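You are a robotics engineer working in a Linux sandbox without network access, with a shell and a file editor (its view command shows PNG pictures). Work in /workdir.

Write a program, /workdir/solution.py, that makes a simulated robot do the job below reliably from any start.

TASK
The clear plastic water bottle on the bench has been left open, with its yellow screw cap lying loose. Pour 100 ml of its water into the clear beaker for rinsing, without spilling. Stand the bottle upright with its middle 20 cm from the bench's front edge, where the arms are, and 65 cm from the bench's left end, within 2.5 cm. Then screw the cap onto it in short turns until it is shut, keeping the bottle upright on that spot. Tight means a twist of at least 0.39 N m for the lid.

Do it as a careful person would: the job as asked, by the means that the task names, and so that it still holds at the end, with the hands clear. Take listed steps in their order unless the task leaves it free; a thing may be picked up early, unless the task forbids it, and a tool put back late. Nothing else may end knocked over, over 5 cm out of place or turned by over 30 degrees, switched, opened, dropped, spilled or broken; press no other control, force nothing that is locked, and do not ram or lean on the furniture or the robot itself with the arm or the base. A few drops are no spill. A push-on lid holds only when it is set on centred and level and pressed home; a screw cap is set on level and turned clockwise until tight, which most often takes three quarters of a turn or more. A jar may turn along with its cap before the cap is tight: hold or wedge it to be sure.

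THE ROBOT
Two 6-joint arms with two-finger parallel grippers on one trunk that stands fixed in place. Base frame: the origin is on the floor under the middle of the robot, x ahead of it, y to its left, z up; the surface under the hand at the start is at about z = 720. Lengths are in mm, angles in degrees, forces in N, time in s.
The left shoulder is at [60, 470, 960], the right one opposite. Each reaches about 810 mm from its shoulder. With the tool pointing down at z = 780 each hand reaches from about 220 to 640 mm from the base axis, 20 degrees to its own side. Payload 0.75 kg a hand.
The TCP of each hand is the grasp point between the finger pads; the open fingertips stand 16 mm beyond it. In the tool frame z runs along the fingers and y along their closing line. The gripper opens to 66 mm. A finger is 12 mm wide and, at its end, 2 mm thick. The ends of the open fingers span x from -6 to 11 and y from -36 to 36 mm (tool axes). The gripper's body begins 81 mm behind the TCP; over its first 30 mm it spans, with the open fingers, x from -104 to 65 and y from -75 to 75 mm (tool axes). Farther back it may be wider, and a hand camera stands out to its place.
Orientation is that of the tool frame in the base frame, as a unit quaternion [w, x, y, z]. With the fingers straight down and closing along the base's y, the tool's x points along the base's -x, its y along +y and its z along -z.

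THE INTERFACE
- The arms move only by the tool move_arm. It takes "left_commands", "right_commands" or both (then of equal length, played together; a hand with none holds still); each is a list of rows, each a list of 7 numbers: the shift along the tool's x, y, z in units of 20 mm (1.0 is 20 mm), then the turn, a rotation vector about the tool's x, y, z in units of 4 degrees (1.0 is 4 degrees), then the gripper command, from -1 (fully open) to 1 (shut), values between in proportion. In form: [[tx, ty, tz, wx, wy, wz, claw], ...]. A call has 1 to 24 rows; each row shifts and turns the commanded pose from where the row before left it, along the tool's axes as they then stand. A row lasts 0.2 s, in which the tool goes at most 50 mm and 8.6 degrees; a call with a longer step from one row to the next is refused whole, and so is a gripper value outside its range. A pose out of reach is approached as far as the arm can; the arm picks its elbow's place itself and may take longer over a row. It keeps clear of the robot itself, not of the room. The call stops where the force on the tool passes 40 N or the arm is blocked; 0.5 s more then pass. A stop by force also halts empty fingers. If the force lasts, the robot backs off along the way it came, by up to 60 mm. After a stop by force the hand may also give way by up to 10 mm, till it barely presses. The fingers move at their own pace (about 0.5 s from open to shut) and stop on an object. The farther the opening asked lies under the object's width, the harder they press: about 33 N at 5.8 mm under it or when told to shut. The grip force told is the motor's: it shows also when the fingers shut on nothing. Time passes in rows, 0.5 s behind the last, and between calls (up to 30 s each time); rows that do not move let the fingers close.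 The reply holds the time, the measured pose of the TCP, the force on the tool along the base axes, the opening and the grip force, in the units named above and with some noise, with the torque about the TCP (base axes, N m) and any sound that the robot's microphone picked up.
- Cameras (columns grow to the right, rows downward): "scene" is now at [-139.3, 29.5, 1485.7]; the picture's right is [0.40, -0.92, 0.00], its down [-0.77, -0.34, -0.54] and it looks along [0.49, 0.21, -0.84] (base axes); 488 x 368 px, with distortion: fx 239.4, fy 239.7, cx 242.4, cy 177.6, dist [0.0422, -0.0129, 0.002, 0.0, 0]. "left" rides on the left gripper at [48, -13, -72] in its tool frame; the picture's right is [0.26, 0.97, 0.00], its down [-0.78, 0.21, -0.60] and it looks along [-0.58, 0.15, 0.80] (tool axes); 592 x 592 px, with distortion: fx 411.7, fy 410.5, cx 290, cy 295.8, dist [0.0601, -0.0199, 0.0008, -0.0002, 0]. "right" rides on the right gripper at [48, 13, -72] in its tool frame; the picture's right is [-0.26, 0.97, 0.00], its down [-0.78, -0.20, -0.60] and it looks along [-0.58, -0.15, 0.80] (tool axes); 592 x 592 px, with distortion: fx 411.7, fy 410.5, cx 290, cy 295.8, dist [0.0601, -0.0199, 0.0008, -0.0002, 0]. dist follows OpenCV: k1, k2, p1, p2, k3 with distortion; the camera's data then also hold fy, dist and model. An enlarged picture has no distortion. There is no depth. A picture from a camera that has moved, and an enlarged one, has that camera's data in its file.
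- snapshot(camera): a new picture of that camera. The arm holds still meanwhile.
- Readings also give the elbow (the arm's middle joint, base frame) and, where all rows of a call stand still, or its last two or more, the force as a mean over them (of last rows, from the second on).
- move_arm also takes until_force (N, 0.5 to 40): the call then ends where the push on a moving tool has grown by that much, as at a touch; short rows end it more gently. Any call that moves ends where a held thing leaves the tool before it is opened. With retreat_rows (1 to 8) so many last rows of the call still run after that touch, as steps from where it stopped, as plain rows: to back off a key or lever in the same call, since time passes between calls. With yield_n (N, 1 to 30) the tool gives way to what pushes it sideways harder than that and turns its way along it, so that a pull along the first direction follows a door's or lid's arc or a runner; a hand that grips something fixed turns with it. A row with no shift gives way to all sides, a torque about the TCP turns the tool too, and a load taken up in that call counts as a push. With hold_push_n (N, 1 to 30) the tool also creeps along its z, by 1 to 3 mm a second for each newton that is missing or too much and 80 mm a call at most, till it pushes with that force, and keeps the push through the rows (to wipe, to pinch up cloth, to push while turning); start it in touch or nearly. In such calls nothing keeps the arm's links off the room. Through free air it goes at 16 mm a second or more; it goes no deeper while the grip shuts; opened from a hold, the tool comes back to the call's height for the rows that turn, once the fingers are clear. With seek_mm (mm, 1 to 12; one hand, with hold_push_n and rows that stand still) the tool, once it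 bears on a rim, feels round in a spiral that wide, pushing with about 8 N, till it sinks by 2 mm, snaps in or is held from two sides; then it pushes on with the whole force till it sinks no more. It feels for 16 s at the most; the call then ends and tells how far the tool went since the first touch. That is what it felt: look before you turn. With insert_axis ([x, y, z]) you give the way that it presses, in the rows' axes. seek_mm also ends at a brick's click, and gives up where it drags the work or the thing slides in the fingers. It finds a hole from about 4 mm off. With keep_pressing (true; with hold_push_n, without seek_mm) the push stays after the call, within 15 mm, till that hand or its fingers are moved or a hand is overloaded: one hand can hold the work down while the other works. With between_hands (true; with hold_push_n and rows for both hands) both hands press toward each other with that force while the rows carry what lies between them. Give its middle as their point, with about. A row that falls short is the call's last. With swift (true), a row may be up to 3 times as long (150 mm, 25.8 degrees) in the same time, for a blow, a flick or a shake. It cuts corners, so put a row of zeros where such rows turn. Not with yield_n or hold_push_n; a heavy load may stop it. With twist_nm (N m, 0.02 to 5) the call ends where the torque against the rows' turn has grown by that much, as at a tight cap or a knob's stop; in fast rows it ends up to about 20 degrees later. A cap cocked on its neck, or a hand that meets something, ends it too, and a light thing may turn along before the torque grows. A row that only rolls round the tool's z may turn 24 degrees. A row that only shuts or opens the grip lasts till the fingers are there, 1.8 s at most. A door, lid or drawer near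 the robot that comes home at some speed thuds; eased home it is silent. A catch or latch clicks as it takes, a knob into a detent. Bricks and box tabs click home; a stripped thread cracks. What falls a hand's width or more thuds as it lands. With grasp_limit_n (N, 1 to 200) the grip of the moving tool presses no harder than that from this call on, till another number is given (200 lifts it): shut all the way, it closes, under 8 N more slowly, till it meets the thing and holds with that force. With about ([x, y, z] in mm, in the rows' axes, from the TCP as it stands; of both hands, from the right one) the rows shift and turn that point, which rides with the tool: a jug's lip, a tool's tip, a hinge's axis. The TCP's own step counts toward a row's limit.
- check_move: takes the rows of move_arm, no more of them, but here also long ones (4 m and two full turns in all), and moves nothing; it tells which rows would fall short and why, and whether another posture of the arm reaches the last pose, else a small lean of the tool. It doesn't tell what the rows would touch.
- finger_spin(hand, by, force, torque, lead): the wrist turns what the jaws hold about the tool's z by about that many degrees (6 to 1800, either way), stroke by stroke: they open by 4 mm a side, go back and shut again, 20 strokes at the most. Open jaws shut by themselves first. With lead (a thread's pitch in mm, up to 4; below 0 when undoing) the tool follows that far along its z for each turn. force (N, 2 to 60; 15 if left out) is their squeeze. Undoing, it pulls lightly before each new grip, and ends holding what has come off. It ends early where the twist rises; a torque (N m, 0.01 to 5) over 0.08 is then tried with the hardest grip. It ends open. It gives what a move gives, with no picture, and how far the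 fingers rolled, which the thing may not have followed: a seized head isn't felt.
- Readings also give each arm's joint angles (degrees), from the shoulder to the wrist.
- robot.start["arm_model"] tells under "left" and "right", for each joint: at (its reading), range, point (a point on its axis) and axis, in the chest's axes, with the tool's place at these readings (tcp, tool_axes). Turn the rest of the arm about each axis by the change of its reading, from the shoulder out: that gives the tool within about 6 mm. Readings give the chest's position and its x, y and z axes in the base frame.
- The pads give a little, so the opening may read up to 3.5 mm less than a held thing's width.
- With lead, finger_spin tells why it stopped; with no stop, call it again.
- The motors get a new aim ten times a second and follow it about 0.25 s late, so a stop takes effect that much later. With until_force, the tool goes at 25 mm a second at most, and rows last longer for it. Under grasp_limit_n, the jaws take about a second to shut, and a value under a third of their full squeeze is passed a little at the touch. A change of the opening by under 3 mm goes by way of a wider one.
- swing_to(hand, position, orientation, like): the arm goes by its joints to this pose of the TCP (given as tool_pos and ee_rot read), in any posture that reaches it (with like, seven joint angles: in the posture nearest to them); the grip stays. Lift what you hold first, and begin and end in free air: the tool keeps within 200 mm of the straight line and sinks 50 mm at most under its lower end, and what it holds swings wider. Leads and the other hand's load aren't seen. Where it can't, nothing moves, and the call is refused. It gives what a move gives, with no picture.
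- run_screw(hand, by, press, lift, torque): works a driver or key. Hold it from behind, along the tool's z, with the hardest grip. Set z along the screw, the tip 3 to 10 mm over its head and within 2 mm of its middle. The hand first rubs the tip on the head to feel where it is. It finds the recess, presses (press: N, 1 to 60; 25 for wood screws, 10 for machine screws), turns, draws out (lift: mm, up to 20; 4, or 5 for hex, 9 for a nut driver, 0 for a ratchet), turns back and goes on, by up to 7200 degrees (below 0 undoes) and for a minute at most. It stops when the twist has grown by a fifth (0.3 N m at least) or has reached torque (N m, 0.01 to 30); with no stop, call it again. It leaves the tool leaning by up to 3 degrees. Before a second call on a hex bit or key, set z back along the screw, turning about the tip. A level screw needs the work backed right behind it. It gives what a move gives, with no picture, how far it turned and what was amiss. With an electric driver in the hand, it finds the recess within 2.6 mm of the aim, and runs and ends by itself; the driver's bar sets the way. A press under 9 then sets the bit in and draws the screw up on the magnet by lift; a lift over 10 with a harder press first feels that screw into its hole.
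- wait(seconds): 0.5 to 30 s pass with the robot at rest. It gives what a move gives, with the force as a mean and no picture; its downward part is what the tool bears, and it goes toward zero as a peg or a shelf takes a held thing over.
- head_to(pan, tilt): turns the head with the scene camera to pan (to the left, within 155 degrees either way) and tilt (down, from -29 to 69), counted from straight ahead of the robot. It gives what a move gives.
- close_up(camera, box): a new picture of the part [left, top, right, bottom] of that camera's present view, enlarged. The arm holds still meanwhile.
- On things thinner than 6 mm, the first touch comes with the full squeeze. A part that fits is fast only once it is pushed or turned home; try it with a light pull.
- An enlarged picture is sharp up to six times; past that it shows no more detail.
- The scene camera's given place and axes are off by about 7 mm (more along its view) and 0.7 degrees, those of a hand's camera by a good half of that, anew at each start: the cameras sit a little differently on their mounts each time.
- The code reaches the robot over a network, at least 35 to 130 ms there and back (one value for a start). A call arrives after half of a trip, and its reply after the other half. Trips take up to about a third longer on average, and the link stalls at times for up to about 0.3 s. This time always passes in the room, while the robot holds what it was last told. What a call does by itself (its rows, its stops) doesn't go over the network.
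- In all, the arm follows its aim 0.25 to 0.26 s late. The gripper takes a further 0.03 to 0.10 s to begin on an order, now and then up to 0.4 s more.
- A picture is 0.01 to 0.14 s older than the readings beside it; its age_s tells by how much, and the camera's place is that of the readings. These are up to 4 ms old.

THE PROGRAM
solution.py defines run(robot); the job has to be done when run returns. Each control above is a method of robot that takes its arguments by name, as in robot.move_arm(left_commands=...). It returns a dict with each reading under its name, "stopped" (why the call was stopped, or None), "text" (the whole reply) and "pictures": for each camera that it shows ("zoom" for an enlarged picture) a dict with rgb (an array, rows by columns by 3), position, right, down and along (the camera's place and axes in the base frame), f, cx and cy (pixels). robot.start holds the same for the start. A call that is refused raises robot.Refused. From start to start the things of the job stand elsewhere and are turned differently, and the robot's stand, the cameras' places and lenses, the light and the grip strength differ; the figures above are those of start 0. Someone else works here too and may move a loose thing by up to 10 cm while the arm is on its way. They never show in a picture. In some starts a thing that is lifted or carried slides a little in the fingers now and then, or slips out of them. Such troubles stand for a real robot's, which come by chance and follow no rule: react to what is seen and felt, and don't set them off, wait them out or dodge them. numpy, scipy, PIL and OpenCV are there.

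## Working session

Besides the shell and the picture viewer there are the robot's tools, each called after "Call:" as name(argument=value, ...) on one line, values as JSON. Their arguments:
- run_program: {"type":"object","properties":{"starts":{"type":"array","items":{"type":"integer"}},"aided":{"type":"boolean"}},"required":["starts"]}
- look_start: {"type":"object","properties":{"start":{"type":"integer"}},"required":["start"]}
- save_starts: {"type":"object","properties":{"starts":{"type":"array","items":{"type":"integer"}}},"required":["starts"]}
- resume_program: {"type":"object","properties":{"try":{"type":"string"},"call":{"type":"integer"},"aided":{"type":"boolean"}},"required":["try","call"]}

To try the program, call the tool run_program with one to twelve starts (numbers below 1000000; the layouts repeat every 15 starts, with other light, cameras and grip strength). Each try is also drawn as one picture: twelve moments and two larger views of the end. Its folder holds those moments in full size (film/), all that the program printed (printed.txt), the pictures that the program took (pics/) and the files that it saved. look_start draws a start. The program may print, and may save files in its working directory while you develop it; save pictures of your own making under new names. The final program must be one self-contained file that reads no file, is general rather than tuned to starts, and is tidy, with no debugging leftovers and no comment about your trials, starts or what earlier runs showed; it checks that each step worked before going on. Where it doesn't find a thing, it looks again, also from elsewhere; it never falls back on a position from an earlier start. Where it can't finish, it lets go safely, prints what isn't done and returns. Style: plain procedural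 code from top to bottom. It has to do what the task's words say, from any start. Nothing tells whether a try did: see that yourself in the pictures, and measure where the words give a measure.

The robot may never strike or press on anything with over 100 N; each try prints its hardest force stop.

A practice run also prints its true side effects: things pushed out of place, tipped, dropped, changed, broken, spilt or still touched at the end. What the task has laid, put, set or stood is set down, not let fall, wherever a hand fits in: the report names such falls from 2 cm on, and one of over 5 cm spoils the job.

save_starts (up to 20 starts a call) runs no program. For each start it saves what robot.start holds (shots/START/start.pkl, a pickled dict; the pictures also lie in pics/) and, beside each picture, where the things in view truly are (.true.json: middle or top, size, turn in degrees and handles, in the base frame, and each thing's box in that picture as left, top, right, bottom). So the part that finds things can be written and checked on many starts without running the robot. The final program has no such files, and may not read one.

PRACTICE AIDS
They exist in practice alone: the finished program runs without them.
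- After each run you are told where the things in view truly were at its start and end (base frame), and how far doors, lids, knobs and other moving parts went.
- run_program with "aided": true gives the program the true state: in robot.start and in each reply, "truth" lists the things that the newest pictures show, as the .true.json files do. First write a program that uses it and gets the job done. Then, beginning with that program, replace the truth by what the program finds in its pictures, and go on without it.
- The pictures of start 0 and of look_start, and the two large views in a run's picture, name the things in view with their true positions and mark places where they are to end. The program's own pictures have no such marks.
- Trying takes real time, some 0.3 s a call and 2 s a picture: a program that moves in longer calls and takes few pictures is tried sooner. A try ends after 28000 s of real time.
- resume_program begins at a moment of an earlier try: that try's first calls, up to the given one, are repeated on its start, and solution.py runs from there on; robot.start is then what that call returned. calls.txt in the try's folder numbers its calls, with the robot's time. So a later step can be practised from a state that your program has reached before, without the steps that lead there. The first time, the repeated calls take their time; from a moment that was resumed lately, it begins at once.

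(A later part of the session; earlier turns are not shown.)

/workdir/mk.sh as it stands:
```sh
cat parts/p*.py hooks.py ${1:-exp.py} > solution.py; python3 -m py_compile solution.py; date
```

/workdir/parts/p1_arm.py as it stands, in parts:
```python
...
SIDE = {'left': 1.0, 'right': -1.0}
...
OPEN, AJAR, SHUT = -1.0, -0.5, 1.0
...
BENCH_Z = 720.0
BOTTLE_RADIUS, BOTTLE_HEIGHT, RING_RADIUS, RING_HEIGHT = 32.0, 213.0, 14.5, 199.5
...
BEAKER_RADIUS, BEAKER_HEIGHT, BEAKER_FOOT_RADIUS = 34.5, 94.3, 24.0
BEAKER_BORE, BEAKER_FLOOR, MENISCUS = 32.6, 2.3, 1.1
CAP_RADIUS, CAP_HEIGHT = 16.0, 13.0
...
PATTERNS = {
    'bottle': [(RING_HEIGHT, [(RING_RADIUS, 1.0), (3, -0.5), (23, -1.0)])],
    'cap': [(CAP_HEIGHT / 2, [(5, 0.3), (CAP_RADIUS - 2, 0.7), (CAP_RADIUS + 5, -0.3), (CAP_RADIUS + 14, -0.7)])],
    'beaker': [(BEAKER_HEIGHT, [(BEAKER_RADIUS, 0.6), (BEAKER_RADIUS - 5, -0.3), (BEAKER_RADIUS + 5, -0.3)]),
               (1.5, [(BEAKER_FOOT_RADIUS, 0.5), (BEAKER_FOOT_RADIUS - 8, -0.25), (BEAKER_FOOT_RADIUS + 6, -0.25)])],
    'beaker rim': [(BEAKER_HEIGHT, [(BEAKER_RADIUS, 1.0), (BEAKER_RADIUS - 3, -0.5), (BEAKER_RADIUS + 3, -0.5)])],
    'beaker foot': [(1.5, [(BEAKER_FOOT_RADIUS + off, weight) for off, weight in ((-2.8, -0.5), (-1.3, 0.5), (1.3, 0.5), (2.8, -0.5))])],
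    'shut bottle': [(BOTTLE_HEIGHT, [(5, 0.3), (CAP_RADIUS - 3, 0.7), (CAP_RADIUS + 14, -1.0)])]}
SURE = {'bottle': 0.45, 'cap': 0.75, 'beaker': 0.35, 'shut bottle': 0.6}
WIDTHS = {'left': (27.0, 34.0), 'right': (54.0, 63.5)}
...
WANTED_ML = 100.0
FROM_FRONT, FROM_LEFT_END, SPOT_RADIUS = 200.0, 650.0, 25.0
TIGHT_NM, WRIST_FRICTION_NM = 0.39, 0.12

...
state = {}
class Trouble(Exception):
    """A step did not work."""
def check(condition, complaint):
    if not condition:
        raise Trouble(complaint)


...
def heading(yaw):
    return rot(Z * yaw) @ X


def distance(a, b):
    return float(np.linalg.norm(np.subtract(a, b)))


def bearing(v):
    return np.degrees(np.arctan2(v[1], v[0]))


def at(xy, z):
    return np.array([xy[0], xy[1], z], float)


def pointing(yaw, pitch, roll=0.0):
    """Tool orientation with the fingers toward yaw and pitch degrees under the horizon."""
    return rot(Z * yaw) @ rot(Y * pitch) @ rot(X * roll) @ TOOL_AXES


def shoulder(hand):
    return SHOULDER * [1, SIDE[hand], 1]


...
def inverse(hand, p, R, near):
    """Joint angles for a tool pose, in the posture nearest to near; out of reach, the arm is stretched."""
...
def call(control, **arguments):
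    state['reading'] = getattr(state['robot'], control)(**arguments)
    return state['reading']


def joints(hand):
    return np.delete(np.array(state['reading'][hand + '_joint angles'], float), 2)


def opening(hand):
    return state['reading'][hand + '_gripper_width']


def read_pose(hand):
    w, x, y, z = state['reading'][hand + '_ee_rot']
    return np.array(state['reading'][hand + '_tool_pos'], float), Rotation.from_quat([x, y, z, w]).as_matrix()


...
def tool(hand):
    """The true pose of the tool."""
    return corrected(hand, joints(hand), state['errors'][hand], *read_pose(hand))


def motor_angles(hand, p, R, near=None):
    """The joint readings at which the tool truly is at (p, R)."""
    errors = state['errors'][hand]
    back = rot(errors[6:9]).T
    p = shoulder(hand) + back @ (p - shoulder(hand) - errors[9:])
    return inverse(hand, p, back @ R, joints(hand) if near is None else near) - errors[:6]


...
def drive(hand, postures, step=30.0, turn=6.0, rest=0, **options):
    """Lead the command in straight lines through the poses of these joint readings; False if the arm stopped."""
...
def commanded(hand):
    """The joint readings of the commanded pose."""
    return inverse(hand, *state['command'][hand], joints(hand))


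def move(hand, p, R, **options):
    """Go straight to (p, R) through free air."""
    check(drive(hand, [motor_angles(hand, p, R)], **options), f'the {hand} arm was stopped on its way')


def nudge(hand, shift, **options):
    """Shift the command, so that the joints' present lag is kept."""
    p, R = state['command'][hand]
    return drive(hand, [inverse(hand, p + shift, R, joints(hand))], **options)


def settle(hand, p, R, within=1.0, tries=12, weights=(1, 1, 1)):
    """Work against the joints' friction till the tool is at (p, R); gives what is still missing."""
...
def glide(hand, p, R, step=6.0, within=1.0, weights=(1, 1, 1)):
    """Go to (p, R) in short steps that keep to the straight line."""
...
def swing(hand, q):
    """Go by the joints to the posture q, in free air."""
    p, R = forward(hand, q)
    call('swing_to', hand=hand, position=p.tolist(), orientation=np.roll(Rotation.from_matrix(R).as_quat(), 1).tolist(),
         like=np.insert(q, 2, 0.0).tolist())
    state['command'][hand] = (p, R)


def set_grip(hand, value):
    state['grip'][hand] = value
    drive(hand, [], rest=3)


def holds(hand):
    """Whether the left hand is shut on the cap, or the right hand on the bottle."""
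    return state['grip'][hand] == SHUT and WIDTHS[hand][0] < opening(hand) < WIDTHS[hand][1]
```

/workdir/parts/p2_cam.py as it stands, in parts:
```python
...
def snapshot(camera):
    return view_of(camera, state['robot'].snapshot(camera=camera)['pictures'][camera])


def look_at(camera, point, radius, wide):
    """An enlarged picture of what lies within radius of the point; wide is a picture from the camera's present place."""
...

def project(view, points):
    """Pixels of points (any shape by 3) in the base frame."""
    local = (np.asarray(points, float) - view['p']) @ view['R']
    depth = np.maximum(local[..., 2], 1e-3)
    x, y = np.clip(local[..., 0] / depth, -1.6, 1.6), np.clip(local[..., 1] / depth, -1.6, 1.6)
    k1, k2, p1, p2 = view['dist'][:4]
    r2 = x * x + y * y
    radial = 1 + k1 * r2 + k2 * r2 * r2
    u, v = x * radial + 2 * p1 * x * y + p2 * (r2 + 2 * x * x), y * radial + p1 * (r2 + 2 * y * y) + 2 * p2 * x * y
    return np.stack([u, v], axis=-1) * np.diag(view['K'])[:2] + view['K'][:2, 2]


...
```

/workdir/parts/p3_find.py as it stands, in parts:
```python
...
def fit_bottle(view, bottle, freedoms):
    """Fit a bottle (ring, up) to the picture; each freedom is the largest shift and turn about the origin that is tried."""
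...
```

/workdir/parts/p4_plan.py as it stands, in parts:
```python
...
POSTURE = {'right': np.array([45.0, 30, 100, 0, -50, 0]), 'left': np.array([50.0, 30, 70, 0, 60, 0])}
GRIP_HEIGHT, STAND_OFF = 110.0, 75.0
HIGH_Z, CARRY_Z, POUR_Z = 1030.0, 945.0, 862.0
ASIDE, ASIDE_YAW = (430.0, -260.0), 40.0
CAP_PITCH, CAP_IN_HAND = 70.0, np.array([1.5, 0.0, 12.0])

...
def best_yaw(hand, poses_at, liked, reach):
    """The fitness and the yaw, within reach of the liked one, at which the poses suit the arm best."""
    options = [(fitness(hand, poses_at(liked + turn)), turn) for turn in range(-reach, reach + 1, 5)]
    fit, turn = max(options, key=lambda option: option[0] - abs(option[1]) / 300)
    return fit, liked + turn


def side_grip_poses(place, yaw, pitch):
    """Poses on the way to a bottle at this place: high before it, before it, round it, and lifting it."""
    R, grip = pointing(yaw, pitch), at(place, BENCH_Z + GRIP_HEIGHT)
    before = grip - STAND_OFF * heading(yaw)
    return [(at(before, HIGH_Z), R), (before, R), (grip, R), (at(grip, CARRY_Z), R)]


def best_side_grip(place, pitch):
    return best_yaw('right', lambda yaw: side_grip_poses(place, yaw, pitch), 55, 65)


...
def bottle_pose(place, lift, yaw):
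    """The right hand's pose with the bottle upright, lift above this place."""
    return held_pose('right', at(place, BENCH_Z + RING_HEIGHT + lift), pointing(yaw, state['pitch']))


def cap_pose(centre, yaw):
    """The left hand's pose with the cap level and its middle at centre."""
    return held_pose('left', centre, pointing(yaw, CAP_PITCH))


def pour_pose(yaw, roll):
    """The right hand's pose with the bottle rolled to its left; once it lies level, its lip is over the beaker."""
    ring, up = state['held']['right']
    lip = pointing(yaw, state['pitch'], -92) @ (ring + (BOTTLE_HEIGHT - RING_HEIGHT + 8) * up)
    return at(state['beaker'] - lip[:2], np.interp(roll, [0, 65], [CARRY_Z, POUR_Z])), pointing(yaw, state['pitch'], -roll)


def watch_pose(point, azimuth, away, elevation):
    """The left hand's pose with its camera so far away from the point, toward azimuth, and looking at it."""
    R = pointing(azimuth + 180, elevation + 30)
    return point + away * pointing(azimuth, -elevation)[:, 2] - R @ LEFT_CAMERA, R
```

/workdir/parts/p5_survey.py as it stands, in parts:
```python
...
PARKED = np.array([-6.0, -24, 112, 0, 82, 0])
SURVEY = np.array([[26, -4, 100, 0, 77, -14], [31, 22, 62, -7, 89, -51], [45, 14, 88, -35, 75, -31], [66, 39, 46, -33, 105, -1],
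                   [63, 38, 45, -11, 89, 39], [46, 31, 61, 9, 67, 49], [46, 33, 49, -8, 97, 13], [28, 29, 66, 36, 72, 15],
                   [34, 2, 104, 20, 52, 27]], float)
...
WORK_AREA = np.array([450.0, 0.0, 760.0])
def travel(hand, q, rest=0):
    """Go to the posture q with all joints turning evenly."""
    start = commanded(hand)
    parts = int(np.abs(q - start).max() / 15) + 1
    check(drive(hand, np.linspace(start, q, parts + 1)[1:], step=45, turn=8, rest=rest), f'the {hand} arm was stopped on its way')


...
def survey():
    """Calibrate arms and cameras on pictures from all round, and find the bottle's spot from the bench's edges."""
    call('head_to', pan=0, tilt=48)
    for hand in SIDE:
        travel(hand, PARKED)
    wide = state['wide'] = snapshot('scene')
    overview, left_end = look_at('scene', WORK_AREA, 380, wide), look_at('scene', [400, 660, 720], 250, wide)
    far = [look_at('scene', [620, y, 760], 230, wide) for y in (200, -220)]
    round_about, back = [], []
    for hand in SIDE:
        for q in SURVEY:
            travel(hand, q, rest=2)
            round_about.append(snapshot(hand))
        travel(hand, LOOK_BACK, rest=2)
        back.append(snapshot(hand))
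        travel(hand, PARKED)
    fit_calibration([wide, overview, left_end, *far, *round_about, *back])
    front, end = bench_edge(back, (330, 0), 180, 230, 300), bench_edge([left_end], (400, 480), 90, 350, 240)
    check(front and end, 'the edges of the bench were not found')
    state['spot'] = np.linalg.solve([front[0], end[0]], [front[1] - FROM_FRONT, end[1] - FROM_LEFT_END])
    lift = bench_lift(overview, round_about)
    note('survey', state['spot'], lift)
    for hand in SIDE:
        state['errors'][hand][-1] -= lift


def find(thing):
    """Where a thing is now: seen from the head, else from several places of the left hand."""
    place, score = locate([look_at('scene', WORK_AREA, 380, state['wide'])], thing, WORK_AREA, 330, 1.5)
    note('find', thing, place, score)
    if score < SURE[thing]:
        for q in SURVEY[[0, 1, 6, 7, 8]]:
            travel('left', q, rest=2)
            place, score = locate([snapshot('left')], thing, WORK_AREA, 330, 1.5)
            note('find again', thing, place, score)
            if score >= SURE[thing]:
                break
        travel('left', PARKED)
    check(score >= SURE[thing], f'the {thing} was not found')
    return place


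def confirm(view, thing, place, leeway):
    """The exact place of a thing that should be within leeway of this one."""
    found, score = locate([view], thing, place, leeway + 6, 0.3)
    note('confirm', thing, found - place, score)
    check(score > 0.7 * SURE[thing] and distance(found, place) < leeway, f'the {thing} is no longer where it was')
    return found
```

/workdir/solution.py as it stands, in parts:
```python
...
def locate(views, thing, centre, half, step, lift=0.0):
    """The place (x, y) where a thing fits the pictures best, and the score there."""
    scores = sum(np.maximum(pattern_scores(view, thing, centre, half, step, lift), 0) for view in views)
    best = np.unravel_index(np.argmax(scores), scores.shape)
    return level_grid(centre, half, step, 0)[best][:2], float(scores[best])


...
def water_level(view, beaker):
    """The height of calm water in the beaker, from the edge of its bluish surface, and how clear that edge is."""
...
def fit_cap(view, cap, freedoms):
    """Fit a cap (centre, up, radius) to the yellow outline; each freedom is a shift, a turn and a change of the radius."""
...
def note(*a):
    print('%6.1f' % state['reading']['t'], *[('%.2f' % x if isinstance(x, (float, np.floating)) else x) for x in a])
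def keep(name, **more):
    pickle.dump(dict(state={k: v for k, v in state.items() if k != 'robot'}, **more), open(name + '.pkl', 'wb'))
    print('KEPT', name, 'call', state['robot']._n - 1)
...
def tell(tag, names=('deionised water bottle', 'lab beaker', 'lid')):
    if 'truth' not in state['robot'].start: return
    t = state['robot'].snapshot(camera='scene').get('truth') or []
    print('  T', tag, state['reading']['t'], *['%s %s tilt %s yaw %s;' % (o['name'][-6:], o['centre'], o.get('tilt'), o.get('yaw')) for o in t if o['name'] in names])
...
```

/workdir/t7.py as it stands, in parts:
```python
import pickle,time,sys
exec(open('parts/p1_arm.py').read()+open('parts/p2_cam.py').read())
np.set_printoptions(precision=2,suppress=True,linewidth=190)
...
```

```bash
cd /workdir && mkdir -p old/parts_ctx3 && cp parts/* old/parts_ctx3/ && python - <<'E'
import re
def sub(path, a, b):
    s=open(path).read(); assert s.count(a)==1,(path,a,s.count(a)); open(path,'w').write(s.replace(a,b))
p='parts/p1_arm.py'
sub(p,"""    'beaker rim': [(""","""    'filled beaker': [(BEAKER_HEIGHT, [(BEAKER_RADIUS, 1.0), (BEAKER_RADIUS - 5, -0.5), (BEAKER_RADIUS + 5, -0.5)])],
    'beaker rim': [(""")
sub(p,"SURE = {'bottle': 0.45, 'cap': 0.75, 'beaker': 0.35, 'shut bottle': 0.6}","SURE = {'bottle': 0.45, 'shut bottle': 0.6, 'cap': 0.75, 'beaker': 0.35, 'filled beaker': 0.3, 'beaker rim': 0.3}")
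sub(p,"TIGHT_NM, WRIST_FRICTION_NM = 0.39, 0.12","TIGHT_NM, WRIST_FRICTION_NM = 0.39, 0.08")
sub(p,"""    state['reading'] = getattr(state['robot'], control)(**arguments)
    return state['reading']
""","""    try:
        state['reading'] = getattr(state['robot'], control)(**arguments)
    except state['robot'].Refused as refusal:
        raise Trouble(f'{control} was refused: {refusal}')
    return state['reading']
""")
sub(p,'''def nudge(hand, shift, **options):
    """Shift the command, so that the joints' present lag is kept."""
    p, R = state['command'][hand]
    return drive(hand, [inverse(hand, p + shift, R, joints(hand))], **options)
''','''def turn_joint(hand, number, by, **options):
    check(drive(hand, [commanded(hand) + by * np.eye(6)[number - 1]], **options), f'the {hand} arm was stopped')
''')
p='parts/p4_plan.py'
sub(p,"GRIP_HEIGHT, STAND_OFF = 110.0, 75.0","GRIP_HEIGHT, STAND_OFF = 105.0, 75.0")
sub(p,"CAP_PITCH, CAP_IN_HAND = 70.0, np.array([1.5, 0.0, 12.0])","CAP_PITCH, CAP_IN_HAND = 70.0, np.array([2.0, 0.0, 12.0])")
sub(p,"""    R = pointing(azimuth + 180, elevation + 30)
""","""    R = pointing(azimuth + 180, elevation + (10 if holds('left') else 30))
""")
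p='parts/p5_survey.py'
s=open(p).read(); i=s.index('def find(thing):')
open(p,'w').write(s[:i]+'''def find(thing):
    """Where a thing is now: seen from the head, else from several places of the left hand."""
    place = locate([look_at('scene', WORK_AREA, 380, state['wide'])], thing, WORK_AREA, 330, 1.5)[0]
    place, score = locate([look_at('scene', at(place, BENCH_Z + PATTERNS[thing][0][0]), 150, state['wide'])], thing, place, 9, 1.0)
    note('find', thing, place, score)
    if score < SURE[thing]:
        start = commanded('left')
        for q in (PARKED, *SURVEY[[0, 1, 6, 7, 8]]):
            travel('left', q, rest=2)
            place, score = locate([snapshot('left')], thing, WORK_AREA, 330, 1.5)
            note('find again', thing, place, score)
            if score >= SURE[thing]:
                break
        travel('left', PARKED)
    check(score >= SURE[thing], f'the {thing} was not found')
    return place


def confirm(view, thing, place, leeway):
    """The exact place of a thing that should be within leeway of this one."""
    found, score = locate([view], thing, place, leeway + 6, 0.3)
    note('confirm', thing, found - place, score)
    check(score > 0.7 * SURE[thing] and distance(found, place) < leeway, f'the {thing} is no longer where it was')
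    return found


'''.replace("        start = commanded('left')\n",""))
E
cat > parts/p6_job.py <<'E'
# ---------------------------------------------------------------- the bottle

def bottle_name():
    return 'shut bottle' if state['cap on'] else 'bottle'


def beaker_name():
    return 'filled beaker' if state['ml'] else 'beaker'


def watch(point, azimuth, away, elevation):
    """Bring the left camera to look at a point from about this azimuth."""
    fit, azimuth = best_yaw('left', lambda a: [watch_pose(point, a, away, elevation)], azimuth, 50)
    note('watch', fit, azimuth)
    p, R = watch_pose(point, azimuth, away, elevation)
    travel('left', motor_angles('left', at(p, max(p[2], 980)), R, POSTURE['left']))
    move('left', p, R, rest=3)


def standing_ring(place):
    """The neck ring of the bottle that stands near this place, as the right camera sees it."""
    (ring, _), score = fit_bottle(snapshot('right'), (at(place, BENCH_Z + RING_HEIGHT), Z), np.diag([25, 25, 3, 0, 0, 0])[:3])
    note('standing', ring - at(place, BENCH_Z + RING_HEIGHT), score)
    check(score > 0.8, 'the bottle is no longer where it was')
    return ring


def grip_bottle(place, yaw):
    """Bring the open right hand round the standing bottle, shut it and note how the bottle sits in it."""
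    glide('right', *side_grip_poses(place, yaw, state['pitch'])[2], within=1.2, weights=(1, 1, 0.3))
    set_grip('right', SHUT)
    check(holds('right'), 'the bottle was missed')
    ring, (p, R) = standing_ring(place), tool('right')
    state['stand'], state['held']['right'] = ring[:2], (R.T @ (ring - p), R.T @ Z)
    note('bottle in hand', *state['held']['right'], opening('right'), state['reading']['right_gripper_force'])


def follow_bottle():
    """See how the bottle sits in the right hand now; gives how far its ring has slid."""
    check(holds('right'), 'the bottle slipped out of the hand')
    before = state['held']['right']
    bottle, score = fit_bottle(in_hand(snapshot('right')), before, np.diag([16, 0, 12, 0, 10, 0])[[0, 2, 4]])
    note('follow', bottle[0] - before[0], np.degrees(np.cross(before[1], bottle[1])[1]), score)
    check(score > 0.6, 'the bottle does not show in the hand')
    state['held']['right'] = bottle
    return distance(bottle[0], before[0])


def take_bottle():
    place = find(bottle_name())
    state['pitch'] = max((0, 10, 20), key=lambda pitch: min(best_side_grip(spot, pitch)[0] for spot in (place, state['spot'])) - abs(pitch - 10) / 30)
    fit, yaw = best_side_grip(place, state['pitch'])
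    note('side grip', fit, yaw, state['pitch'])
    check(fit > 0, 'the bottle is out of reach')
    (high, R), (before, _) = side_grip_poses(place, yaw, state['pitch'])[:2]
    swing('right', motor_angles('right', at(ASIDE, HIGH_Z), pointing(ASIDE_YAW, state['pitch']), POSTURE['right']))
    watch(at(place, BENCH_Z + RING_HEIGHT), yaw + 70, 420, 32)
    move('right', high, R)
    for z in (965, 915, 870):
        move('right', at(before, z), R, rest=2)
        place = confirm(snapshot('left'), bottle_name(), place, 12)
    travel('left', PARKED)
    for back, within in ((STAND_OFF, 3), (30, 0.8)):
        p = at(place, BENCH_Z + GRIP_HEIGHT) - back * heading(yaw)
        move('right', p, R, step=15)
        settle('right', p, R, within, weights=(1, 1, 0.3))
        place, expected = standing_ring(place)[:2], place
        check(distance(place, expected) < 12, 'the bottle is no longer where it was')
    grip_bottle(place, yaw)
    tell('gripped')
    lift_bottle()
    tell('lifted')


def lift_bottle():
    """Bring the held bottle upright and to the height at which it clears the beaker."""
    p, R = tool('right')
    if bottle_tilt() > 65:
        move('right', at(p, POUR_Z), pointing(bearing(R[:, 2]), state['pitch'], -60), step=10, turn=3)
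    move('right', at(p, CARRY_Z), pointing(bearing(R[:, 2]), state['pitch']), step=10, turn=4)
    follow_bottle()


def carry_aside():
    move('right', at(ASIDE, CARRY_Z), pointing(ASIDE_YAW, state['pitch']), step=20, turn=4)
    follow_bottle()


def set_down(place, yaw):
    """From a little above the bench, lower the bottle till it stands, and open the hand."""
    settle('right', *bottle_pose(place, 15, yaw), within=2)
    follow_bottle()
    for lift in (12, 9, 6, 3, 0, -2, -4):
        settle('right', *bottle_pose(place, lift, yaw), 1, 2)
    tell('down')
    set_grip('right', OPEN)


def stand_bottle(place):
    """Set the bottle down, let it find its own stand and hold it again."""
    fit, yaw = best_side_grip(place, state['pitch'])
    note('stand', fit, yaw)
    check(fit > 0 and distance(place, state['beaker']) > BOTTLE_RADIUS + BEAKER_RADIUS + 3, 'the beaker is in the way of the bottle')
    p, R = bottle_pose(place, 0, yaw)
    move('right', at(p, CARRY_Z), R, step=20, turn=4)
    for _ in range(3):
        follow_bottle()
        move('right', *bottle_pose(place, 28, yaw), step=15)
        set_down(place, yaw)
        grip_bottle(standing_ring(place)[:2], yaw)
        tell('stood')
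        if distance(state['stand'], place) < 7:
            return
    raise Trouble('the bottle does not come to stand on its place')


# ---------------------------------------------------------------- pouring

ML_PER_DEGREE, TIP_BACK = 22.0, 7.0


def bottle_tilt():
    return np.degrees(np.arccos(np.clip((tool('right')[1] @ state['held']['right'][1])[2], -1, 1)))


def gauge(wide, rim, centre):
    """Note the ml in the beaker once the water is calm, and make sure that the beaker is still in its place."""
    for _ in range(4):
        view = look_at('left', at(centre, BENCH_Z + 55), 80, wide)
        confirm(view, 'beaker rim', rim, 4)
        height, clearness = water_level(view, centre)
        note('level', height, clearness)
        if clearness > 0.55 or (clearness < 0.15 and not state['ml']):
            break
        call('wait', seconds=3)
    if clearness > 0.25:
        state['ml'] = np.pi * BEAKER_BORE ** 2 * max(height - BEAKER_FLOOR - MENISCUS, 0) / 1000
    check(clearness > 0.25 or not state['ml'], 'the water in the beaker does not show clearly')


def pour():
    """Tip the bottle over the beaker a little farther each time, and read the level in between."""
    state['beaker'] = find(beaker_name())
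    if not holds('right'):
        take_bottle()
    keep('taken')
    fit, yaw = best_yaw('right', lambda yaw: [pour_pose(yaw, roll) for roll in (0, 65, 100)], 25, 60)
    note('pour yaw', fit, yaw)
    check(fit > 0, 'the beaker is out of reach')
    move('right', *pour_pose(yaw, 0), step=20, turn=4)
    watch(at(state['beaker'], BENCH_Z + 30), yaw + 100, 240, 40)
    wide = snapshot('left')
    state['beaker'] = confirm(wide, beaker_name(), state['beaker'], 15)
    view = look_at('left', at(state['beaker'], BENCH_Z + 55), 80, wide)
    rim, foot = (locate([view], part, state['beaker'], 4, 0.15)[0] for part in ('beaker rim', 'beaker foot'))
    centre = rim if state['ml'] else 0.7 * foot + 0.3 * rim
    note('rim, foot', rim, foot, state['beaker'])
    follow_bottle()
    move('right', *pour_pose(yaw, 65), step=10, turn=3)
    settle('right', *pour_pose(yaw, 65), within=2.5)
    keep('tilted', yaw=yaw, wide=wide, rim=rim, foot=foot)
    roll, aimed = 65.0, state['held']['right'][0]
    gauge(wide, rim, centre)
    while state['ml'] < WANTED_ML - 3:
        follow_bottle()
        if distance(state['held']['right'][0], aimed) > 4:
            roll, aimed = roll - 2, state['held']['right'][0]
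            settle('right', *pour_pose(yaw, roll), within=2.5)
        ahead = np.clip(0.6 * (WANTED_ML - state['ml']) / ML_PER_DEGREE, 0.1, 3)
        turn_joint('right', 6, -ahead - TIP_BACK, turn=1.5, rest=8)
        tilt, roll = bottle_tilt(), roll + ahead
        turn_joint('right', 6, TIP_BACK, turn=2, rest=18)
        gauge(wide, rim, centre)
        note('dip', ahead, roll, tilt, state['ml'])
        check(tilt < 106, 'no more water comes')
    tell('poured')
    call('wait', seconds=3)
    look_at('left', at(state['beaker'], BENCH_Z + 35), 50, wide)
    lift_bottle()
    withdraw_left()
    keep('poured')


# ---------------------------------------------------------------- the cap

LYING_Z, RIM_Z, SEATED_Z = BENCH_Z + CAP_HEIGHT / 2, BENCH_Z + BOTTLE_HEIGHT + CAP_HEIGHT / 2, BENCH_Z + BOTTLE_HEIGHT
STROKE, PRESS = 36.0, 1.3


def follow_cap(view, freedoms):
    """Note how the cap sits in the left hand; the freedoms are given in the tool's axes."""
    check(holds('left'), 'the cap slipped out of the hand')
    state['held']['left'] = fit_cap(in_hand(view), state['held']['left'], np.array(freedoms, float))
    note('cap in hand', *state['held']['left'], opening('left'), state['reading']['left_gripper_force'])


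def reach_for_cap(thing, place, z, yaw):
    """Bring the open left hand down round the cap, whose middle is at the height z; gives its exact place."""
    state['grip']['left'], state['held']['left'] = AJAR, (CAP_IN_HAND, pointing(0, CAP_PITCH).T @ Z, CAP_RADIUS)
    travel('left', motor_angles('left', *cap_pose(at(place, max(z + 64, 900)), yaw), POSTURE['left']))
    for above in (64, 24):
        move('left', *cap_pose(at(place, z + above), yaw), step=20)
        settle('left', *cap_pose(at(place, z + above), yaw), within=2)
        place = confirm(snapshot('left'), thing, place, 12)
    note('glide', glide('left', *cap_pose(at(place, z + 0.7), yaw), step=4))
    return place


def take_cap():
    place = find('cap')
    state['held']['left'] = CAP_IN_HAND, pointing(0, CAP_PITCH).T @ Z, CAP_RADIUS
    fit, yaw = best_yaw('left', lambda yaw: [cap_pose(at(place, z), yaw) for z in (LYING_Z, 850)], outward(place), 120)
    note('cap grip', fit, yaw)
    check(fit > 0, 'the cap is out of reach')
    place = reach_for_cap('cap', place, LYING_Z, yaw)
    set_grip('left', SHUT)
    p, R = tool('left')
    state['held']['left'], state['cap from'] = (R.T @ (at(place, LYING_Z) - p), R.T @ Z, CAP_RADIUS), (place, yaw)
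    follow_cap(snapshot('left'), [[*R[0], 0, 0, 0, 0], [*R[1], 0, 0, 0, 0], [0] * 6 + [1]])
    tell('cap gripped')
    move('left', *cap_pose(at(place, 850), yaw), step=10)
    follow_cap(snapshot('left'), np.eye(7)[[0, 2, 4]])
    move('left', *cap_pose(at(state['spot'] + [-40, 180], 975), outward(state['spot']) + STROKE / 2), step=20)


def outward(place):
    return bearing(place - shoulder('left')[:2])


def cap_centre():
    p, R = tool('left')
    return p + R @ state['held']['left'][0]


def seat_cap():
    """Lower the cap level onto the neck; where it lands on the rim, feel for the neck."""
    yaw, neck = outward(state['stand']) + STROKE / 2, state['stand']
    move('left', *cap_pose(at(neck, 972), yaw), step=20)
    settle('left', *cap_pose(at(neck, 970), yaw), within=2)
    view = snapshot('left')
    follow_cap(view, np.eye(7)[[0, 2, 4]])
    neck = confirm(view, 'bottle', neck, 8)
    for z in (*np.arange(965, RIM_Z + 8, -5), *np.arange(RIM_Z + 7.5, SEATED_Z - 3, -2)):
        settle('left', *cap_pose(at(neck, z), yaw), 0.4, 1)
    note('lowered', cap_centre() - at(neck, 0))
    if cap_centre()[2] > (RIM_Z + SEATED_Z) / 2:
        call('move_arm', left_commands=[[0] * 6 + [SHUT]] * 3, hold_push_n=8, seek_mm=4, insert_axis=(-tool('left')[1][2]).tolist())
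        note('seek', state['reading']['stopped'], cap_centre() - at(neck, 0))
        state['command']['left'] = read_pose('left')
    tell('seated')
    check(holds('left') and cap_centre()[2] < (RIM_Z + SEATED_Z) / 2, 'the cap did not go onto the neck')
    state['cap on'], state['stand'] = True, neck


def stand_and_cap():
    """The cap is picked up first, since the standing bottle would be in the hand's way."""
    if not holds('right'):
        take_bottle()
    carry_aside()
    state['beaker'] = find(beaker_name())
    if not holds('left'):
        take_cap()
    keep('cap')
    stand_bottle(state['spot'])
    keep('stood')
    seat_cap()
    keep('seated')


def swivel(centre, start, end, **options):
    """Lead the left hand round the cap's axis from one yaw to another; the joints keep their lag."""
    path = np.array([motor_angles('left', *cap_pose(centre, yaw)) for yaw in np.linspace(start, end, int(abs(end - start) / 5) + 2)])
    return drive('left', path[1:] + commanded('left') - path[0], turn=7, **options)


def left_yaw():
    return bearing(tool('left')[1][:, 1]) - 90


def twist():
    """The torque with which the left hand turns the cap shut."""
    return -tool('left')[1][:, 2] @ state['reading']['left_wrist_torque']


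def wind_up(centre):
    """Turn on in small steps against the cap's resistance; gives the greatest twist."""
    yaw, most = left_yaw(), 0.0
    for step in range(10):
        swivel(centre, yaw - 1.5 * step, yaw - 1.5 * (step + 1), rest=2)
        most = max(most, twist())
        note('wind', twist(), state['reading']['right_wrist_torque'][2])
        if most > TIGHT_NM + 3 * WRIST_FRICTION_NM:
            break
    return most


def tighten():
    """Screw the cap on in short strokes, bearing lightly on it, while the right hand holds the bottle."""
    check(holds('right'), 'the bottle is not held')
    start, end = outward(state['stand']) + STROKE / 2, outward(state['stand']) - STROKE / 2
    if not holds('left'):
        state['stand'] = reach_for_cap('shut bottle', state['stand'], SEATED_Z, start)
    state['held']['left'] = at([CAP_IN_HAND[0], state['held']['left'][0][1]], CAP_IN_HAND[2]), pointing(0, CAP_PITCH).T @ Z, CAP_RADIUS
    set_grip('left', AJAR)
    for stroke in range(30):
        centre = at(state['stand'], SEATED_Z - 2 - min(0.4 * stroke, 3))
        note('back', cap_centre() - centre, settle('left', *cap_pose(centre, start), 1.2, 8, (1, 1, 0.35)))
        try: note('seen', fit_cap(snapshot('left'), (at(centre, SEATED_Z), Z, 15.), np.eye(7)[[0, 1, 2]])[0] - at(centre, 0))
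        except Trouble as e: note(e)
        set_grip('left', SHUT)
        check(holds('left'), 'the cap was missed')
        turn_joint('left', 2, PRESS)
        free = swivel(centre, start, end, twist_nm=0.45)
        note('stroke', stroke, free, left_yaw() - end, twist(), cap_centre() - centre, tool('right')[0]); tell('')
        tight = (not free or twist() > 0.3) and wind_up(centre) > TIGHT_NM + WRIST_FRICTION_NM
        state['grip']['left'] = AJAR
        turn_joint('left', 2, -PRESS, rest=2)
        if tight:
            tell('tight')
            keep('tight')
            return
        swivel(centre, left_yaw(), start)
    raise Trouble('the cap did not get tight')


# ---------------------------------------------------------------- the whole job

def withdraw_left():
    """Lift the left hand clear and park it; it keeps the cap only if that is off the bottle."""
    if state['cap on'] or not holds('left'):
        set_grip('left', min(state['grip']['left'], AJAR))
    p, R = tool('left')
    move('left', at(p, max(p[2], 985)), R, step=10)
    if not holds('left'):
        state['grip']['left'] = OPEN
    travel('left', PARKED)


def withdraw_right():
    """Open the right hand, back it away from the bottle and lift it clear."""
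    set_grip('right', OPEN)
    p, R = tool('right')
    if p[2] < HIGH_Z - 40:
        back = p - STAND_OFF * heading(bearing(R[:, 2])) * np.clip(1 - distance(p[:2], state['stand']) / STAND_OFF, 0, 1)
        glide('right', (p + back) / 2, R, within=1.5, weights=(1, 1, 0.3))
        move('right', back, R, step=10)
        move('right', at(back, HIGH_Z), R)
    if R[2, 2] > -0.7:
        move('right', at(ASIDE, HIGH_Z), pointing(ASIDE_YAW, state['pitch']))


def make_room():
    """After a step has failed, take the hands out of the way."""
    withdraw_left()
    if not holds('right'):
        withdraw_right()
    elif not state['cap on']:
        lift_bottle()
        carry_aside()


def leave_bottle():
    """Let go of the shut bottle and see that it stands on its spot."""
    withdraw_left()
    for _ in range(3):
        withdraw_right()
        off = distance(find('shut bottle'), state['spot'])
        note('end', off)
        if off < 0.6 * SPOT_RADIUS:
            return
        take_bottle()
        stand_bottle(state['spot'])
    raise Trouble('the bottle does not stay on its spot')


def put_cap_back():
    if holds('left') and not state['cap on']:
        place, yaw = state['cap from']
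        travel('left', motor_angles('left', *cap_pose(at(place, 985), yaw), POSTURE['left']))
        move('left', *cap_pose(at(place, LYING_Z + 25), yaw), step=10)
        glide('left', *cap_pose(at(place, LYING_Z), yaw), step=4)
        set_grip('left', AJAR)


def put_bottle_back():
    if holds('right') and not state['cap on']:
        stand_bottle(state['stand'])


def attempt(step, tries=4):
    """Do a step; where it fails, make room and do it again."""
    for _ in range(tries):
        try:
            step()
            return True
        except Trouble as trouble:
            print(f'{step.__name__}: {trouble}')
            note('TROUBLE', trouble); tell('trouble')
            if step is not make_room:
                attempt(make_room, 2)
    return False


def begin(robot):
    state.update({'robot': robot, 'reading': robot.start, 'grip': {hand: OPEN for hand in SIDE}, 'held': {}, 'ml': 0.0, 'cap on': False,
                  'errors': {hand: np.zeros(12) for hand in SIDE}, 'mounts': {camera: np.zeros(6) for camera in (*SIDE, 'scene')}})
    state['command'] = {hand: read_pose(hand) for hand in SIDE}


def run(robot):
    begin(robot)
    job = [(survey, 'look round the bench'), (pour, 'pour the water'), (stand_and_cap, 'stand the bottle on its spot and set the cap on'),
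           (tighten, 'screw the cap tight'), (leave_bottle, 'leave the bottle on its spot')]
    while job and attempt(job[0][0]):
        job.pop(0)
    if job:
        for step in (put_cap_back, withdraw_left, put_bottle_back, withdraw_right):
            attempt(step, 2)
        print('Not done:', '; '.join(words for _, words in job))
    else:
        print(f"Poured {state['ml']:.0f} ml; the bottle stands shut on its spot.")
    look_at('scene', at(state['spot'], 920), 30, state['wide'])
    tell('end')


E
python - <<'E'
def sub(path, a, b):
    s=open(path).read(); assert s.count(a)==1,(path,a,s.count(a)); open(path,'w').write(s.replace(a,b))
sub('/workdir/parts/p2_cam.py','''def project(view, points):''','''def in_hand(view):
    """A hand camera's view with its pose in that tool's frame."""
    p, R = tool(view['camera'])
    return dict(view, p=R.T @ (view['p'] - p), R=R.T @ view['R'])


def project(view, points):''')
sub('/workdir/parts/p5_survey.py',"""        state['errors'][hand][-1] -= lift
""","""        state['errors'][hand][-1] -= lift
    keep('survey')
""")
sub('/workdir/parts/p6_job.py',"""    place = find(bottle_name())
""","""    place = state['stand'] = find(bottle_name())
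""")
E
./mk.sh; python -c "import ast;ast.parse(open('/workdir/solution.py').read())"; python -m pyflakes solution.py 2>&1 | head; cat exp.py
```

```text
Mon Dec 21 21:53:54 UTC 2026
python3.13: No module named pyflakes
```

```bash
cd /workdir && python - <<'E'
def sub(path, a, b):
    s=open(path).read(); assert s.count(a)==1,(path,a,s.count(a)); open(path,'w').write(s.replace(a,b))
sub('/workdir/parts/p6_job.py',"""    if p[2] < HIGH_Z - 40:
        back""","""    if R[2, 2] < -0.5:
        return travel('right', PARKED)
    if p[2] < HIGH_Z - 40:
        back""")
sub('/workdir/parts/p6_job.py',"""    if R[2, 2] > -0.7:
        move('right', at(ASIDE, HIGH_Z), pointing(ASIDE_YAW, state['pitch']))""","""    move('right', at(ASIDE, HIGH_Z), pointing(ASIDE_YAW, state['pitch']))""")
E
./mk.sh
```

```text
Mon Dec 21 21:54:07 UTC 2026
```

Call:
run_program(starts=[21,22,23,24,25,26], aided=true)

```text
start 21: the program ran to its end; ended at 527 s after 358 calls; force stops 0; side effects: none; picture: runs/017_start21/film.png
truly, at the start (base frame, mm): deionised water bottle middle [469.0, -29.0, 826.0], turned -178.0 degrees; lab beaker middle [496.0, 74.0, 767.0], turned 146.0 degrees; bench top top [560.0, -270.0, 720.0], turned -90.0 degrees; lid middle [340.0, 150.0, 726.0], turned -90.0 degrees; sponge middle [520.0, 280.0, 735.0]; tester socket contacts middle [648.0, 150.0, 773.0], slid to -0.0 (shut 0.0, open 2.0); test button middle [650.0, 68.0, 776.0], slid to -0.0 (shut 0.0, open 3.0); tester switch middle [607.0, 50.0, 746.0], turned to -12.0 degrees (shut -12.0, open 12.0); continuity tester middle [670.0, 110.0, 748.0], turned -90.0 degrees
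truly, at the end (base frame, mm): deionised water bottle middle [398.0, 54.0, 826.0], turned -166.0 degrees; lab beaker middle [496.0, 74.0, 767.0], turned 146.0 degrees; bench top top [560.0, -270.0, 720.0], turned -90.0 degrees; lot card middle [540.0, -250.0, 721.0], turned -95.0 degrees; lid middle [398.0, 54.0, 930.0], turned 69.0 degrees; creased connector part middle [559.0, -140.0, 736.0], turned -105.0 degrees; ioniser fan middle [620.0, 598.0, 835.0], turned to -0.0 degrees (shut 0.0, open 360.0); part tray middle [700.0, -250.0, 724.0], turned -90.0 degrees; connector part middle [723.0, -274.0, 739.0], turned -82.0 degrees; connector part middle [723.0, -227.0, 739.0], turned -93.0 degrees; circuit board middle [580.0, -510.0, 723.0], turned -82.0 degrees; connector part middle [723.0, -321.0, 739.0], turned -96.0 degrees; connector part middle [723.0, -180.0, 739.0], turned -87.0 degrees; bench ioniser middle [620.0, 597.0, 812.0], turned -90.0 degrees; sponge middle [520.0, 280.0, 735.0]
truly, parts that move: tester socket contacts slides from 0 (shut) to 2 (open) mm: -0 at the start, -0 to -0 on the way, -0 at the end; test button slides from 0 (shut) to 3 (open) mm: -0 at the start, -0 to -0 on the way, -0 at the end; tester switch turns from -12 (shut) to 12 (open) degrees: -12 at the start, -12 to -12 on the way, -12 at the end; ioniser fan turns from 0 (shut) to 360 (open) degrees: -0 at the start, -0 to -0 on the way, -0 at the end; ioniser switch turns from -12 (shut) to 12 (open) degrees: -12 at the start, -12 to -12 on the way, -12 at the end; flux remover spray trigger turns from 0 (shut) to 20 (open) degrees: -0 at the start, -0 to -0 on the way, -0 at the end; board two forty-three socket contacts slides from 0 (shut) to 2 (open) mm: -0 at the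 start, -0 to -0 on the way, -0 at the end; parts scale tare button slides from 0 (shut) to 2 (open) mm: -0 at the start, -0 to -0 on the way, -0 at the end
Poured 98 ml; the bottle stands shut on its spot.

start 22: the program ran to its end; ended at 463 s after 325 calls; force stops 0; side effects: none; picture: runs/017_start22/film.png
truly, at the start (base frame, mm): deionised water bottle middle [400.0, -70.0, 826.0], turned -90.0 degrees; lab beaker middle [439.0, 72.0, 767.0], turned -67.0 degrees; bench top top [510.0, -320.0, 720.0], turned -90.0 degrees; lid middle [290.0, 100.0, 726.0], turned -90.0 degrees; sponge middle [470.0, 230.0, 735.0]; tester socket contacts middle [598.0, 100.0, 773.0], slid to -0.0 (shut 0.0, open 2.0); tester switch middle [557.0, 0.0, 746.0], turned to -12.0 degrees (shut -12.0, open 12.0); test button middle [600.0, 18.0, 776.0], slid to -0.0 (shut 0.0, open 3.0); continuity tester middle [620.0, 60.0, 748.0], turned -90.0 degrees
truly, at the end (base frame, mm): deionised water bottle middle [355.0, 15.0, 826.0], turned -83.0 degrees; lab beaker middle [439.0, 72.0, 767.0], turned -67.0 degrees; bench top top [510.0, -320.0, 720.0], turned -90.0 degrees; lid middle [355.0, 15.0, 930.0], turned 64.0 degrees; lot card middle [490.0, -300.0, 721.0], turned -95.0 degrees; creased connector part middle [509.0, -190.0, 736.0], turned -105.0 degrees; ioniser fan middle [570.0, 548.0, 835.0], turned to -0.0 degrees (shut 0.0, open 360.0); part tray middle [650.0, -300.0, 724.0], turned -90.0 degrees; bench ioniser middle [570.0, 547.0, 812.0], turned -90.0 degrees; connector part middle [673.0, -277.0, 739.0], turned -93.0 degrees; connector part middle [673.0, -230.0, 739.0], turned -87.0 degrees; connector part middle [673.0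, -324.0, 739.0], turned -82.0 degrees; connector part middle [673.0, -371.0, 739.0], turned -96.0 degrees; tester switch middle [557.0, 0.0, 746.0], turned to -12.0 degrees (shut -12.0, open 12.0); test button middle [600.0, 18.0, 776.0], slid to -0.0 (shut 0.0, open 3.0); parts scale tare button middle [714.0, -125.0, 739.0], slid to -0.0 (shut 0.0, open 2.0)
truly, parts that move: tester socket contacts slides from 0 (shut) to 2 (open) mm: -0 at the start, -0 to -0 on the way, -0 at the end; tester switch turns from -12 (shut) to 12 (open) degrees: -12 at the start, -12 to -12 on the way, -12 at the end; test button slides from 0 (shut) to 3 (open) mm: -0 at the start, -0 to -0 on the way, -0 at the end; ioniser fan turns from 0 (shut) to 360 (open) degrees: -0 at the start, -0 to -0 on the way, -0 at the end; flux remover spray trigger turns from 0 (shut) to 20 (open) degrees: -0 at the start, -0 to -0 on the way, -0 at the end; ioniser switch turns from -12 (shut) to 12 (open) degrees: -12 at the start, -12 to -12 on the way, -12 at the end; board two forty-three socket contacts slides from 0 (shut) to 2 (open) mm: -0 at the start, -0 to -0 on the way, -0 at the end; parts scale tare button slides from 0 (shut) to 2 (open) mm: -0 at the start, -0 to -0 on the way, -0 at the end
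Poured 102 ml; the bottle stands shut on its spot.

start 23: the program ran to its end; ended at 625 s after 418 calls; force stops 0; side effects: none; picture: runs/017_start23/film.png
truly, at the start (base frame, mm): deionised water bottle middle [612.0, -98.0, 826.0], turned 11.0 degrees; lab beaker middle [477.0, 108.0, 767.0], turned 6.0 degrees; bench top top [610.0, -320.0, 720.0], turned -90.0 degrees; lid middle [390.0, 100.0, 726.0], turned -90.0 degrees; creased connector part middle [609.0, -190.0, 736.0], turned -105.0 degrees; lot card middle [590.0, -300.0, 721.0], turned -95.0 degrees; sponge middle [570.0, 230.0, 735.0]; connector part middle [604.0, -385.0, 736.0], turned -98.0 degrees; tester switch middle [657.0, 0.0, 746.0], turned to -12.0 degrees (shut -12.0, open 12.0)
truly, at the end (base frame, mm): deionised water bottle middle [450.0, 9.0, 826.0], turned 18.0 degrees; lab beaker middle [477.0, 108.0, 767.0], turned 6.0 degrees; bench top top [610.0, -320.0, 720.0], turned -90.0 degrees; lid middle [450.0, 9.0, 930.0], turned -3.0 degrees; lot card middle [590.0, -300.0, 721.0], turned -95.0 degrees; creased connector part middle [609.0, -190.0, 736.0], turned -105.0 degrees; ioniser fan middle [670.0, 548.0, 835.0], turned to -0.0 degrees (shut 0.0, open 360.0); tester switch middle [657.0, 0.0, 746.0], turned to -12.0 degrees (shut -12.0, open 12.0); part tray middle [750.0, -300.0, 724.0], turned -90.0 degrees; connector part middle [773.0, -230.0, 739.0], turned -87.0 degrees; connector part middle [773.0, -277.0, 739.0], turned -93.0 degrees
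truly, parts that move: tester switch turns from -12 (shut) to 12 (open) degrees: -12 at the start, -12 to -12 on the way, -12 at the end; ioniser fan turns from 0 (shut) to 360 (open) degrees: -0 at the start, -0 to -0 on the way, -0 at the end; ioniser switch turns from -12 (shut) to 12 (open) degrees: -12 at the start, -12 to -12 on the way, -12 at the end; tester socket contacts slides from 0 (shut) to 2 (open) mm: -0 at the start, -0 to -0 on the way, -0 at the end; flux remover spray trigger turns from 0 (shut) to 20 (open) degrees: -0 at the start, -0 to -0 on the way, -0 at the end; test button slides from 0 (shut) to 3 (open) mm: -0 at the start, -0 to -0 on the way, -0 at the end; parts scale tare button slides from 0 (shut) to 2 (open) mm: -0 at the start, -0 to -0 on the way, -0 at the end
pour: the beaker rim is no longer where it was
Poured 100 ml; the bottle stands shut on its spot.

start 24: the program ran to its end; ended at 527 s after 364 calls; force stops 0; side effects: none; picture: runs/017_start24/film.png
truly, at the start (base frame, mm): deionised water bottle middle [495.0, -102.0, 826.0], turned -68.0 degrees; lab beaker middle [472.0, 99.0, 767.0], turned 36.0 degrees; bench top top [510.0, -320.0, 720.0], turned -90.0 degrees; lid middle [290.0, 100.0, 726.0], turned -90.0 degrees; creased connector part middle [509.0, -190.0, 736.0], turned -105.0 degrees; lot card middle [490.0, -300.0, 721.0], turned -95.0 degrees; tester switch middle [557.0, 0.0, 746.0], turned to -12.0 degrees (shut -12.0, open 12.0); test button middle [600.0, 18.0, 776.0], slid to -0.0 (shut 0.0, open 3.0); sponge middle [470.0, 230.0, 735.0]; connector part middle [504.0, -385.0, 736.0], turned -98.0 degrees; tester socket contacts middle [598.0, 100.0, 773.0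], slid to -0.0 (shut 0.0, open 2.0)
truly, at the end (base frame, mm): deionised water bottle middle [357.0, 9.0, 826.0], turned -49.0 degrees; lab beaker middle [472.0, 99.0, 767.0], turned 36.0 degrees; bench top top [510.0, -320.0, 720.0], turned -90.0 degrees; lid middle [357.0, 9.0, 930.0], turned 146.0 degrees; lot card middle [490.0, -300.0, 721.0], turned -95.0 degrees; creased connector part middle [509.0, -190.0, 736.0], turned -105.0 degrees; ioniser fan middle [570.0, 549.0, 835.0], turned to -0.0 degrees (shut 0.0, open 360.0); part tray middle [650.0, -300.0, 724.0], turned -90.0 degrees; connector part middle [673.0, -276.0, 739.0], turned -93.0 degrees; connector part middle [673.0, -230.0, 739.0], turned -87.0 degrees; connector part middle [673.0, -324.0, 739.0], turned -82.0 degrees; bench ioniser middle [570.0, 547.0, 812.0], turned -90.0 degrees; connector part middle [673.0, -370.0, 739.0], turned -96.0 degrees; tester switch middle [557.0, 0.0, 746.0], turned to -12.0 degrees (shut -12.0, open 12.0); test button middle [600.0, 18.0, 776.0], slid to -0.0 (shut 0.0, open 3.0); parts scale tare button middle [714.0, -125.0, 739.0], slid to -0.0 (shut 0.0, open 2.0)
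truly, parts that move: tester switch turns from -12 (shut) to 12 (open) degrees: -12 at the start, -12 to -12 on the way, -12 at the end; test button slides from 0 (shut) to 3 (open) mm: -0 at the start, -0 to -0 on the way, -0 at the end; tester socket contacts slides from 0 (shut) to 2 (open) mm: -0 at the start, -0 to -0 on the way, -0 at the end; ioniser fan turns from 0 (shut) to 360 (open) degrees: -0 at the start, -0 to -0 on the way, -0 at the end; flux remover spray trigger turns from 0 (shut) to 20 (open) degrees: -0 at the start, -0 to -0 on the way, -0 at the end; ioniser switch turns from -12 (shut) to 12 (open) degrees: -12 at the start, -12 to -12 on the way, -12 at the end; parts scale tare button slides from 0 (shut) to 2 (open) mm: -0 at the start, -0 to -0 on the way, -0 at the end; board two forty-three socket contacts slides from 0 (shut) to 2 (open) mm: -0 at the start, -0 to -0 on the way, -0 at the end
Poured 101 ml; the bottle stands shut on its spot.

start 25: the program ran to its end; ended at 531 s after 355 calls; force stops 0; side effects: beaker was pushed out of place; picture: runs/017_start25/film.png
truly, at the start (base frame, mm): deionised water bottle middle [418.0, -8.0, 826.0], turned -118.0 degrees; lab beaker middle [569.0, 1.0, 767.0], turned -146.0 degrees; bench top top [610.0, -320.0, 720.0], turned -90.0 degrees; lid middle [390.0, 100.0, 726.0], turned -90.0 degrees; sponge middle [570.0, 230.0, 735.0]; creased connector part middle [609.0, -190.0, 736.0], turned -105.0 degrees; lot card middle [590.0, -300.0, 721.0], turned -95.0 degrees
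truly, at the end (base frame, mm): deionised water bottle middle [449.0, -2.0, 826.0], turned -114.0 degrees; lab beaker middle [609.0, 10.0, 767.0], turned -104.0 degrees; bench top top [610.0, -320.0, 720.0], turned -90.0 degrees; lid middle [449.0, -2.0, 930.0], turned 50.0 degrees; lot card middle [590.0, -300.0, 721.0], turned -95.0 degrees; creased connector part middle [609.0, -190.0, 736.0], turned -105.0 degrees; connector part middle [604.0, -385.0, 736.0], turned -98.0 degrees; ioniser fan middle [670.0, 549.0, 835.0], turned to -0.0 degrees (shut 0.0, open 360.0); part tray middle [750.0, -300.0, 724.0], turned -90.0 degrees; connector part middle [773.0, -276.0, 739.0], turned -93.0 degrees; connector part middle [773.0, -230.0, 739.0], turned -87.0 degrees
truly, parts that move: ioniser fan turns from 0 (shut) to 360 (open) degrees: -0 at the start, -0 to -0 on the way, -0 at the end; ioniser switch turns from -12 (shut) to 12 (open) degrees: -12 at the start, -12 to -12 on the way, -12 at the end; tester socket contacts slides from 0 (shut) to 2 (open) mm: -0 at the start, -0 to -0 on the way, -0 at the end; flux remover spray trigger turns from 0 (shut) to 20 (open) degrees: -0 at the start, -0 to -0 on the way, -0 at the end; test button slides from 0 (shut) to 3 (open) mm: -0 at the start, -0 to -0 on the way, -0 at the end; tester switch turns from -12 (shut) to 12 (open) degrees: -12 at the start, -12 to -12 on the way, -12 at the end; parts scale tare button slides from 0 (shut) to 2 (open) mm: -0 at the start, -0 to -0 on the way, -0 at the end
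pour: the beaker is no longer where it was
Poured 99 ml; the bottle stands shut on its spot.

start 26: the program ran to its end; ended at 494 s after 352 calls; force stops 0; side effects: none; picture: runs/017_start26/film.png
truly, at the start (base frame, mm): deionised water bottle middle [360.0, -58.0, 826.0], turned 10.0 degrees; lab beaker middle [586.0, -31.0, 767.0], turned 166.0 degrees; bench top top [610.0, -320.0, 720.0], turned -90.0 degrees; lid middle [390.0, 100.0, 726.0], turned -90.0 degrees; creased connector part middle [609.0, -190.0, 736.0], turned -105.0 degrees; lot card middle [590.0, -300.0, 721.0], turned -95.0 degrees
truly, at the end (base frame, mm): deionised water bottle middle [445.0, 8.0, 826.0], turned -20.0 degrees; lab beaker middle [586.0, -31.0, 767.0], turned 166.0 degrees; bench top top [610.0, -320.0, 720.0], turned -90.0 degrees; lid middle [445.0, 8.0, 930.0], turned 54.0 degrees; lot card middle [590.0, -300.0, 721.0], turned -95.0 degrees; creased connector part middle [609.0, -190.0, 736.0], turned -105.0 degrees; ioniser fan middle [670.0, 549.0, 835.0], turned to -0.0 degrees (shut 0.0, open 360.0); part tray middle [750.0, -300.0, 724.0], turned -90.0 degrees; tester switch middle [657.0, 0.0, 746.0], turned to -12.0 degrees (shut -12.0, open 12.0)
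truly, parts that move: ioniser fan turns from 0 (shut) to 360 (open) degrees: -0 at the start, -0 to -0 on the way, -0 at the end; ioniser switch turns from -12 (shut) to 12 (open) degrees: -12 at the start, -12 to -12 on the way, -12 at the end; tester socket contacts slides from 0 (shut) to 2 (open) mm: -0 at the start, -0 to -0 on the way, -0 at the end; flux remover spray trigger turns from 0 (shut) to 20 (open) degrees: -0 at the start, -0 to -0 on the way, -0 at the end; test button slides from 0 (shut) to 3 (open) mm: -0 at the start, -0 to -0 on the way, -0 at the end; tester switch turns from -12 (shut) to 12 (open) degrees: -12 at the start, -12 to -12 on the way, -12 at the end; parts scale tare button slides from 0 (shut) to 2 (open) mm: -0 at the start, -0 to -0 on the way, -0 at the end
Poured 106 ml; the bottle stands shut on its spot.
```

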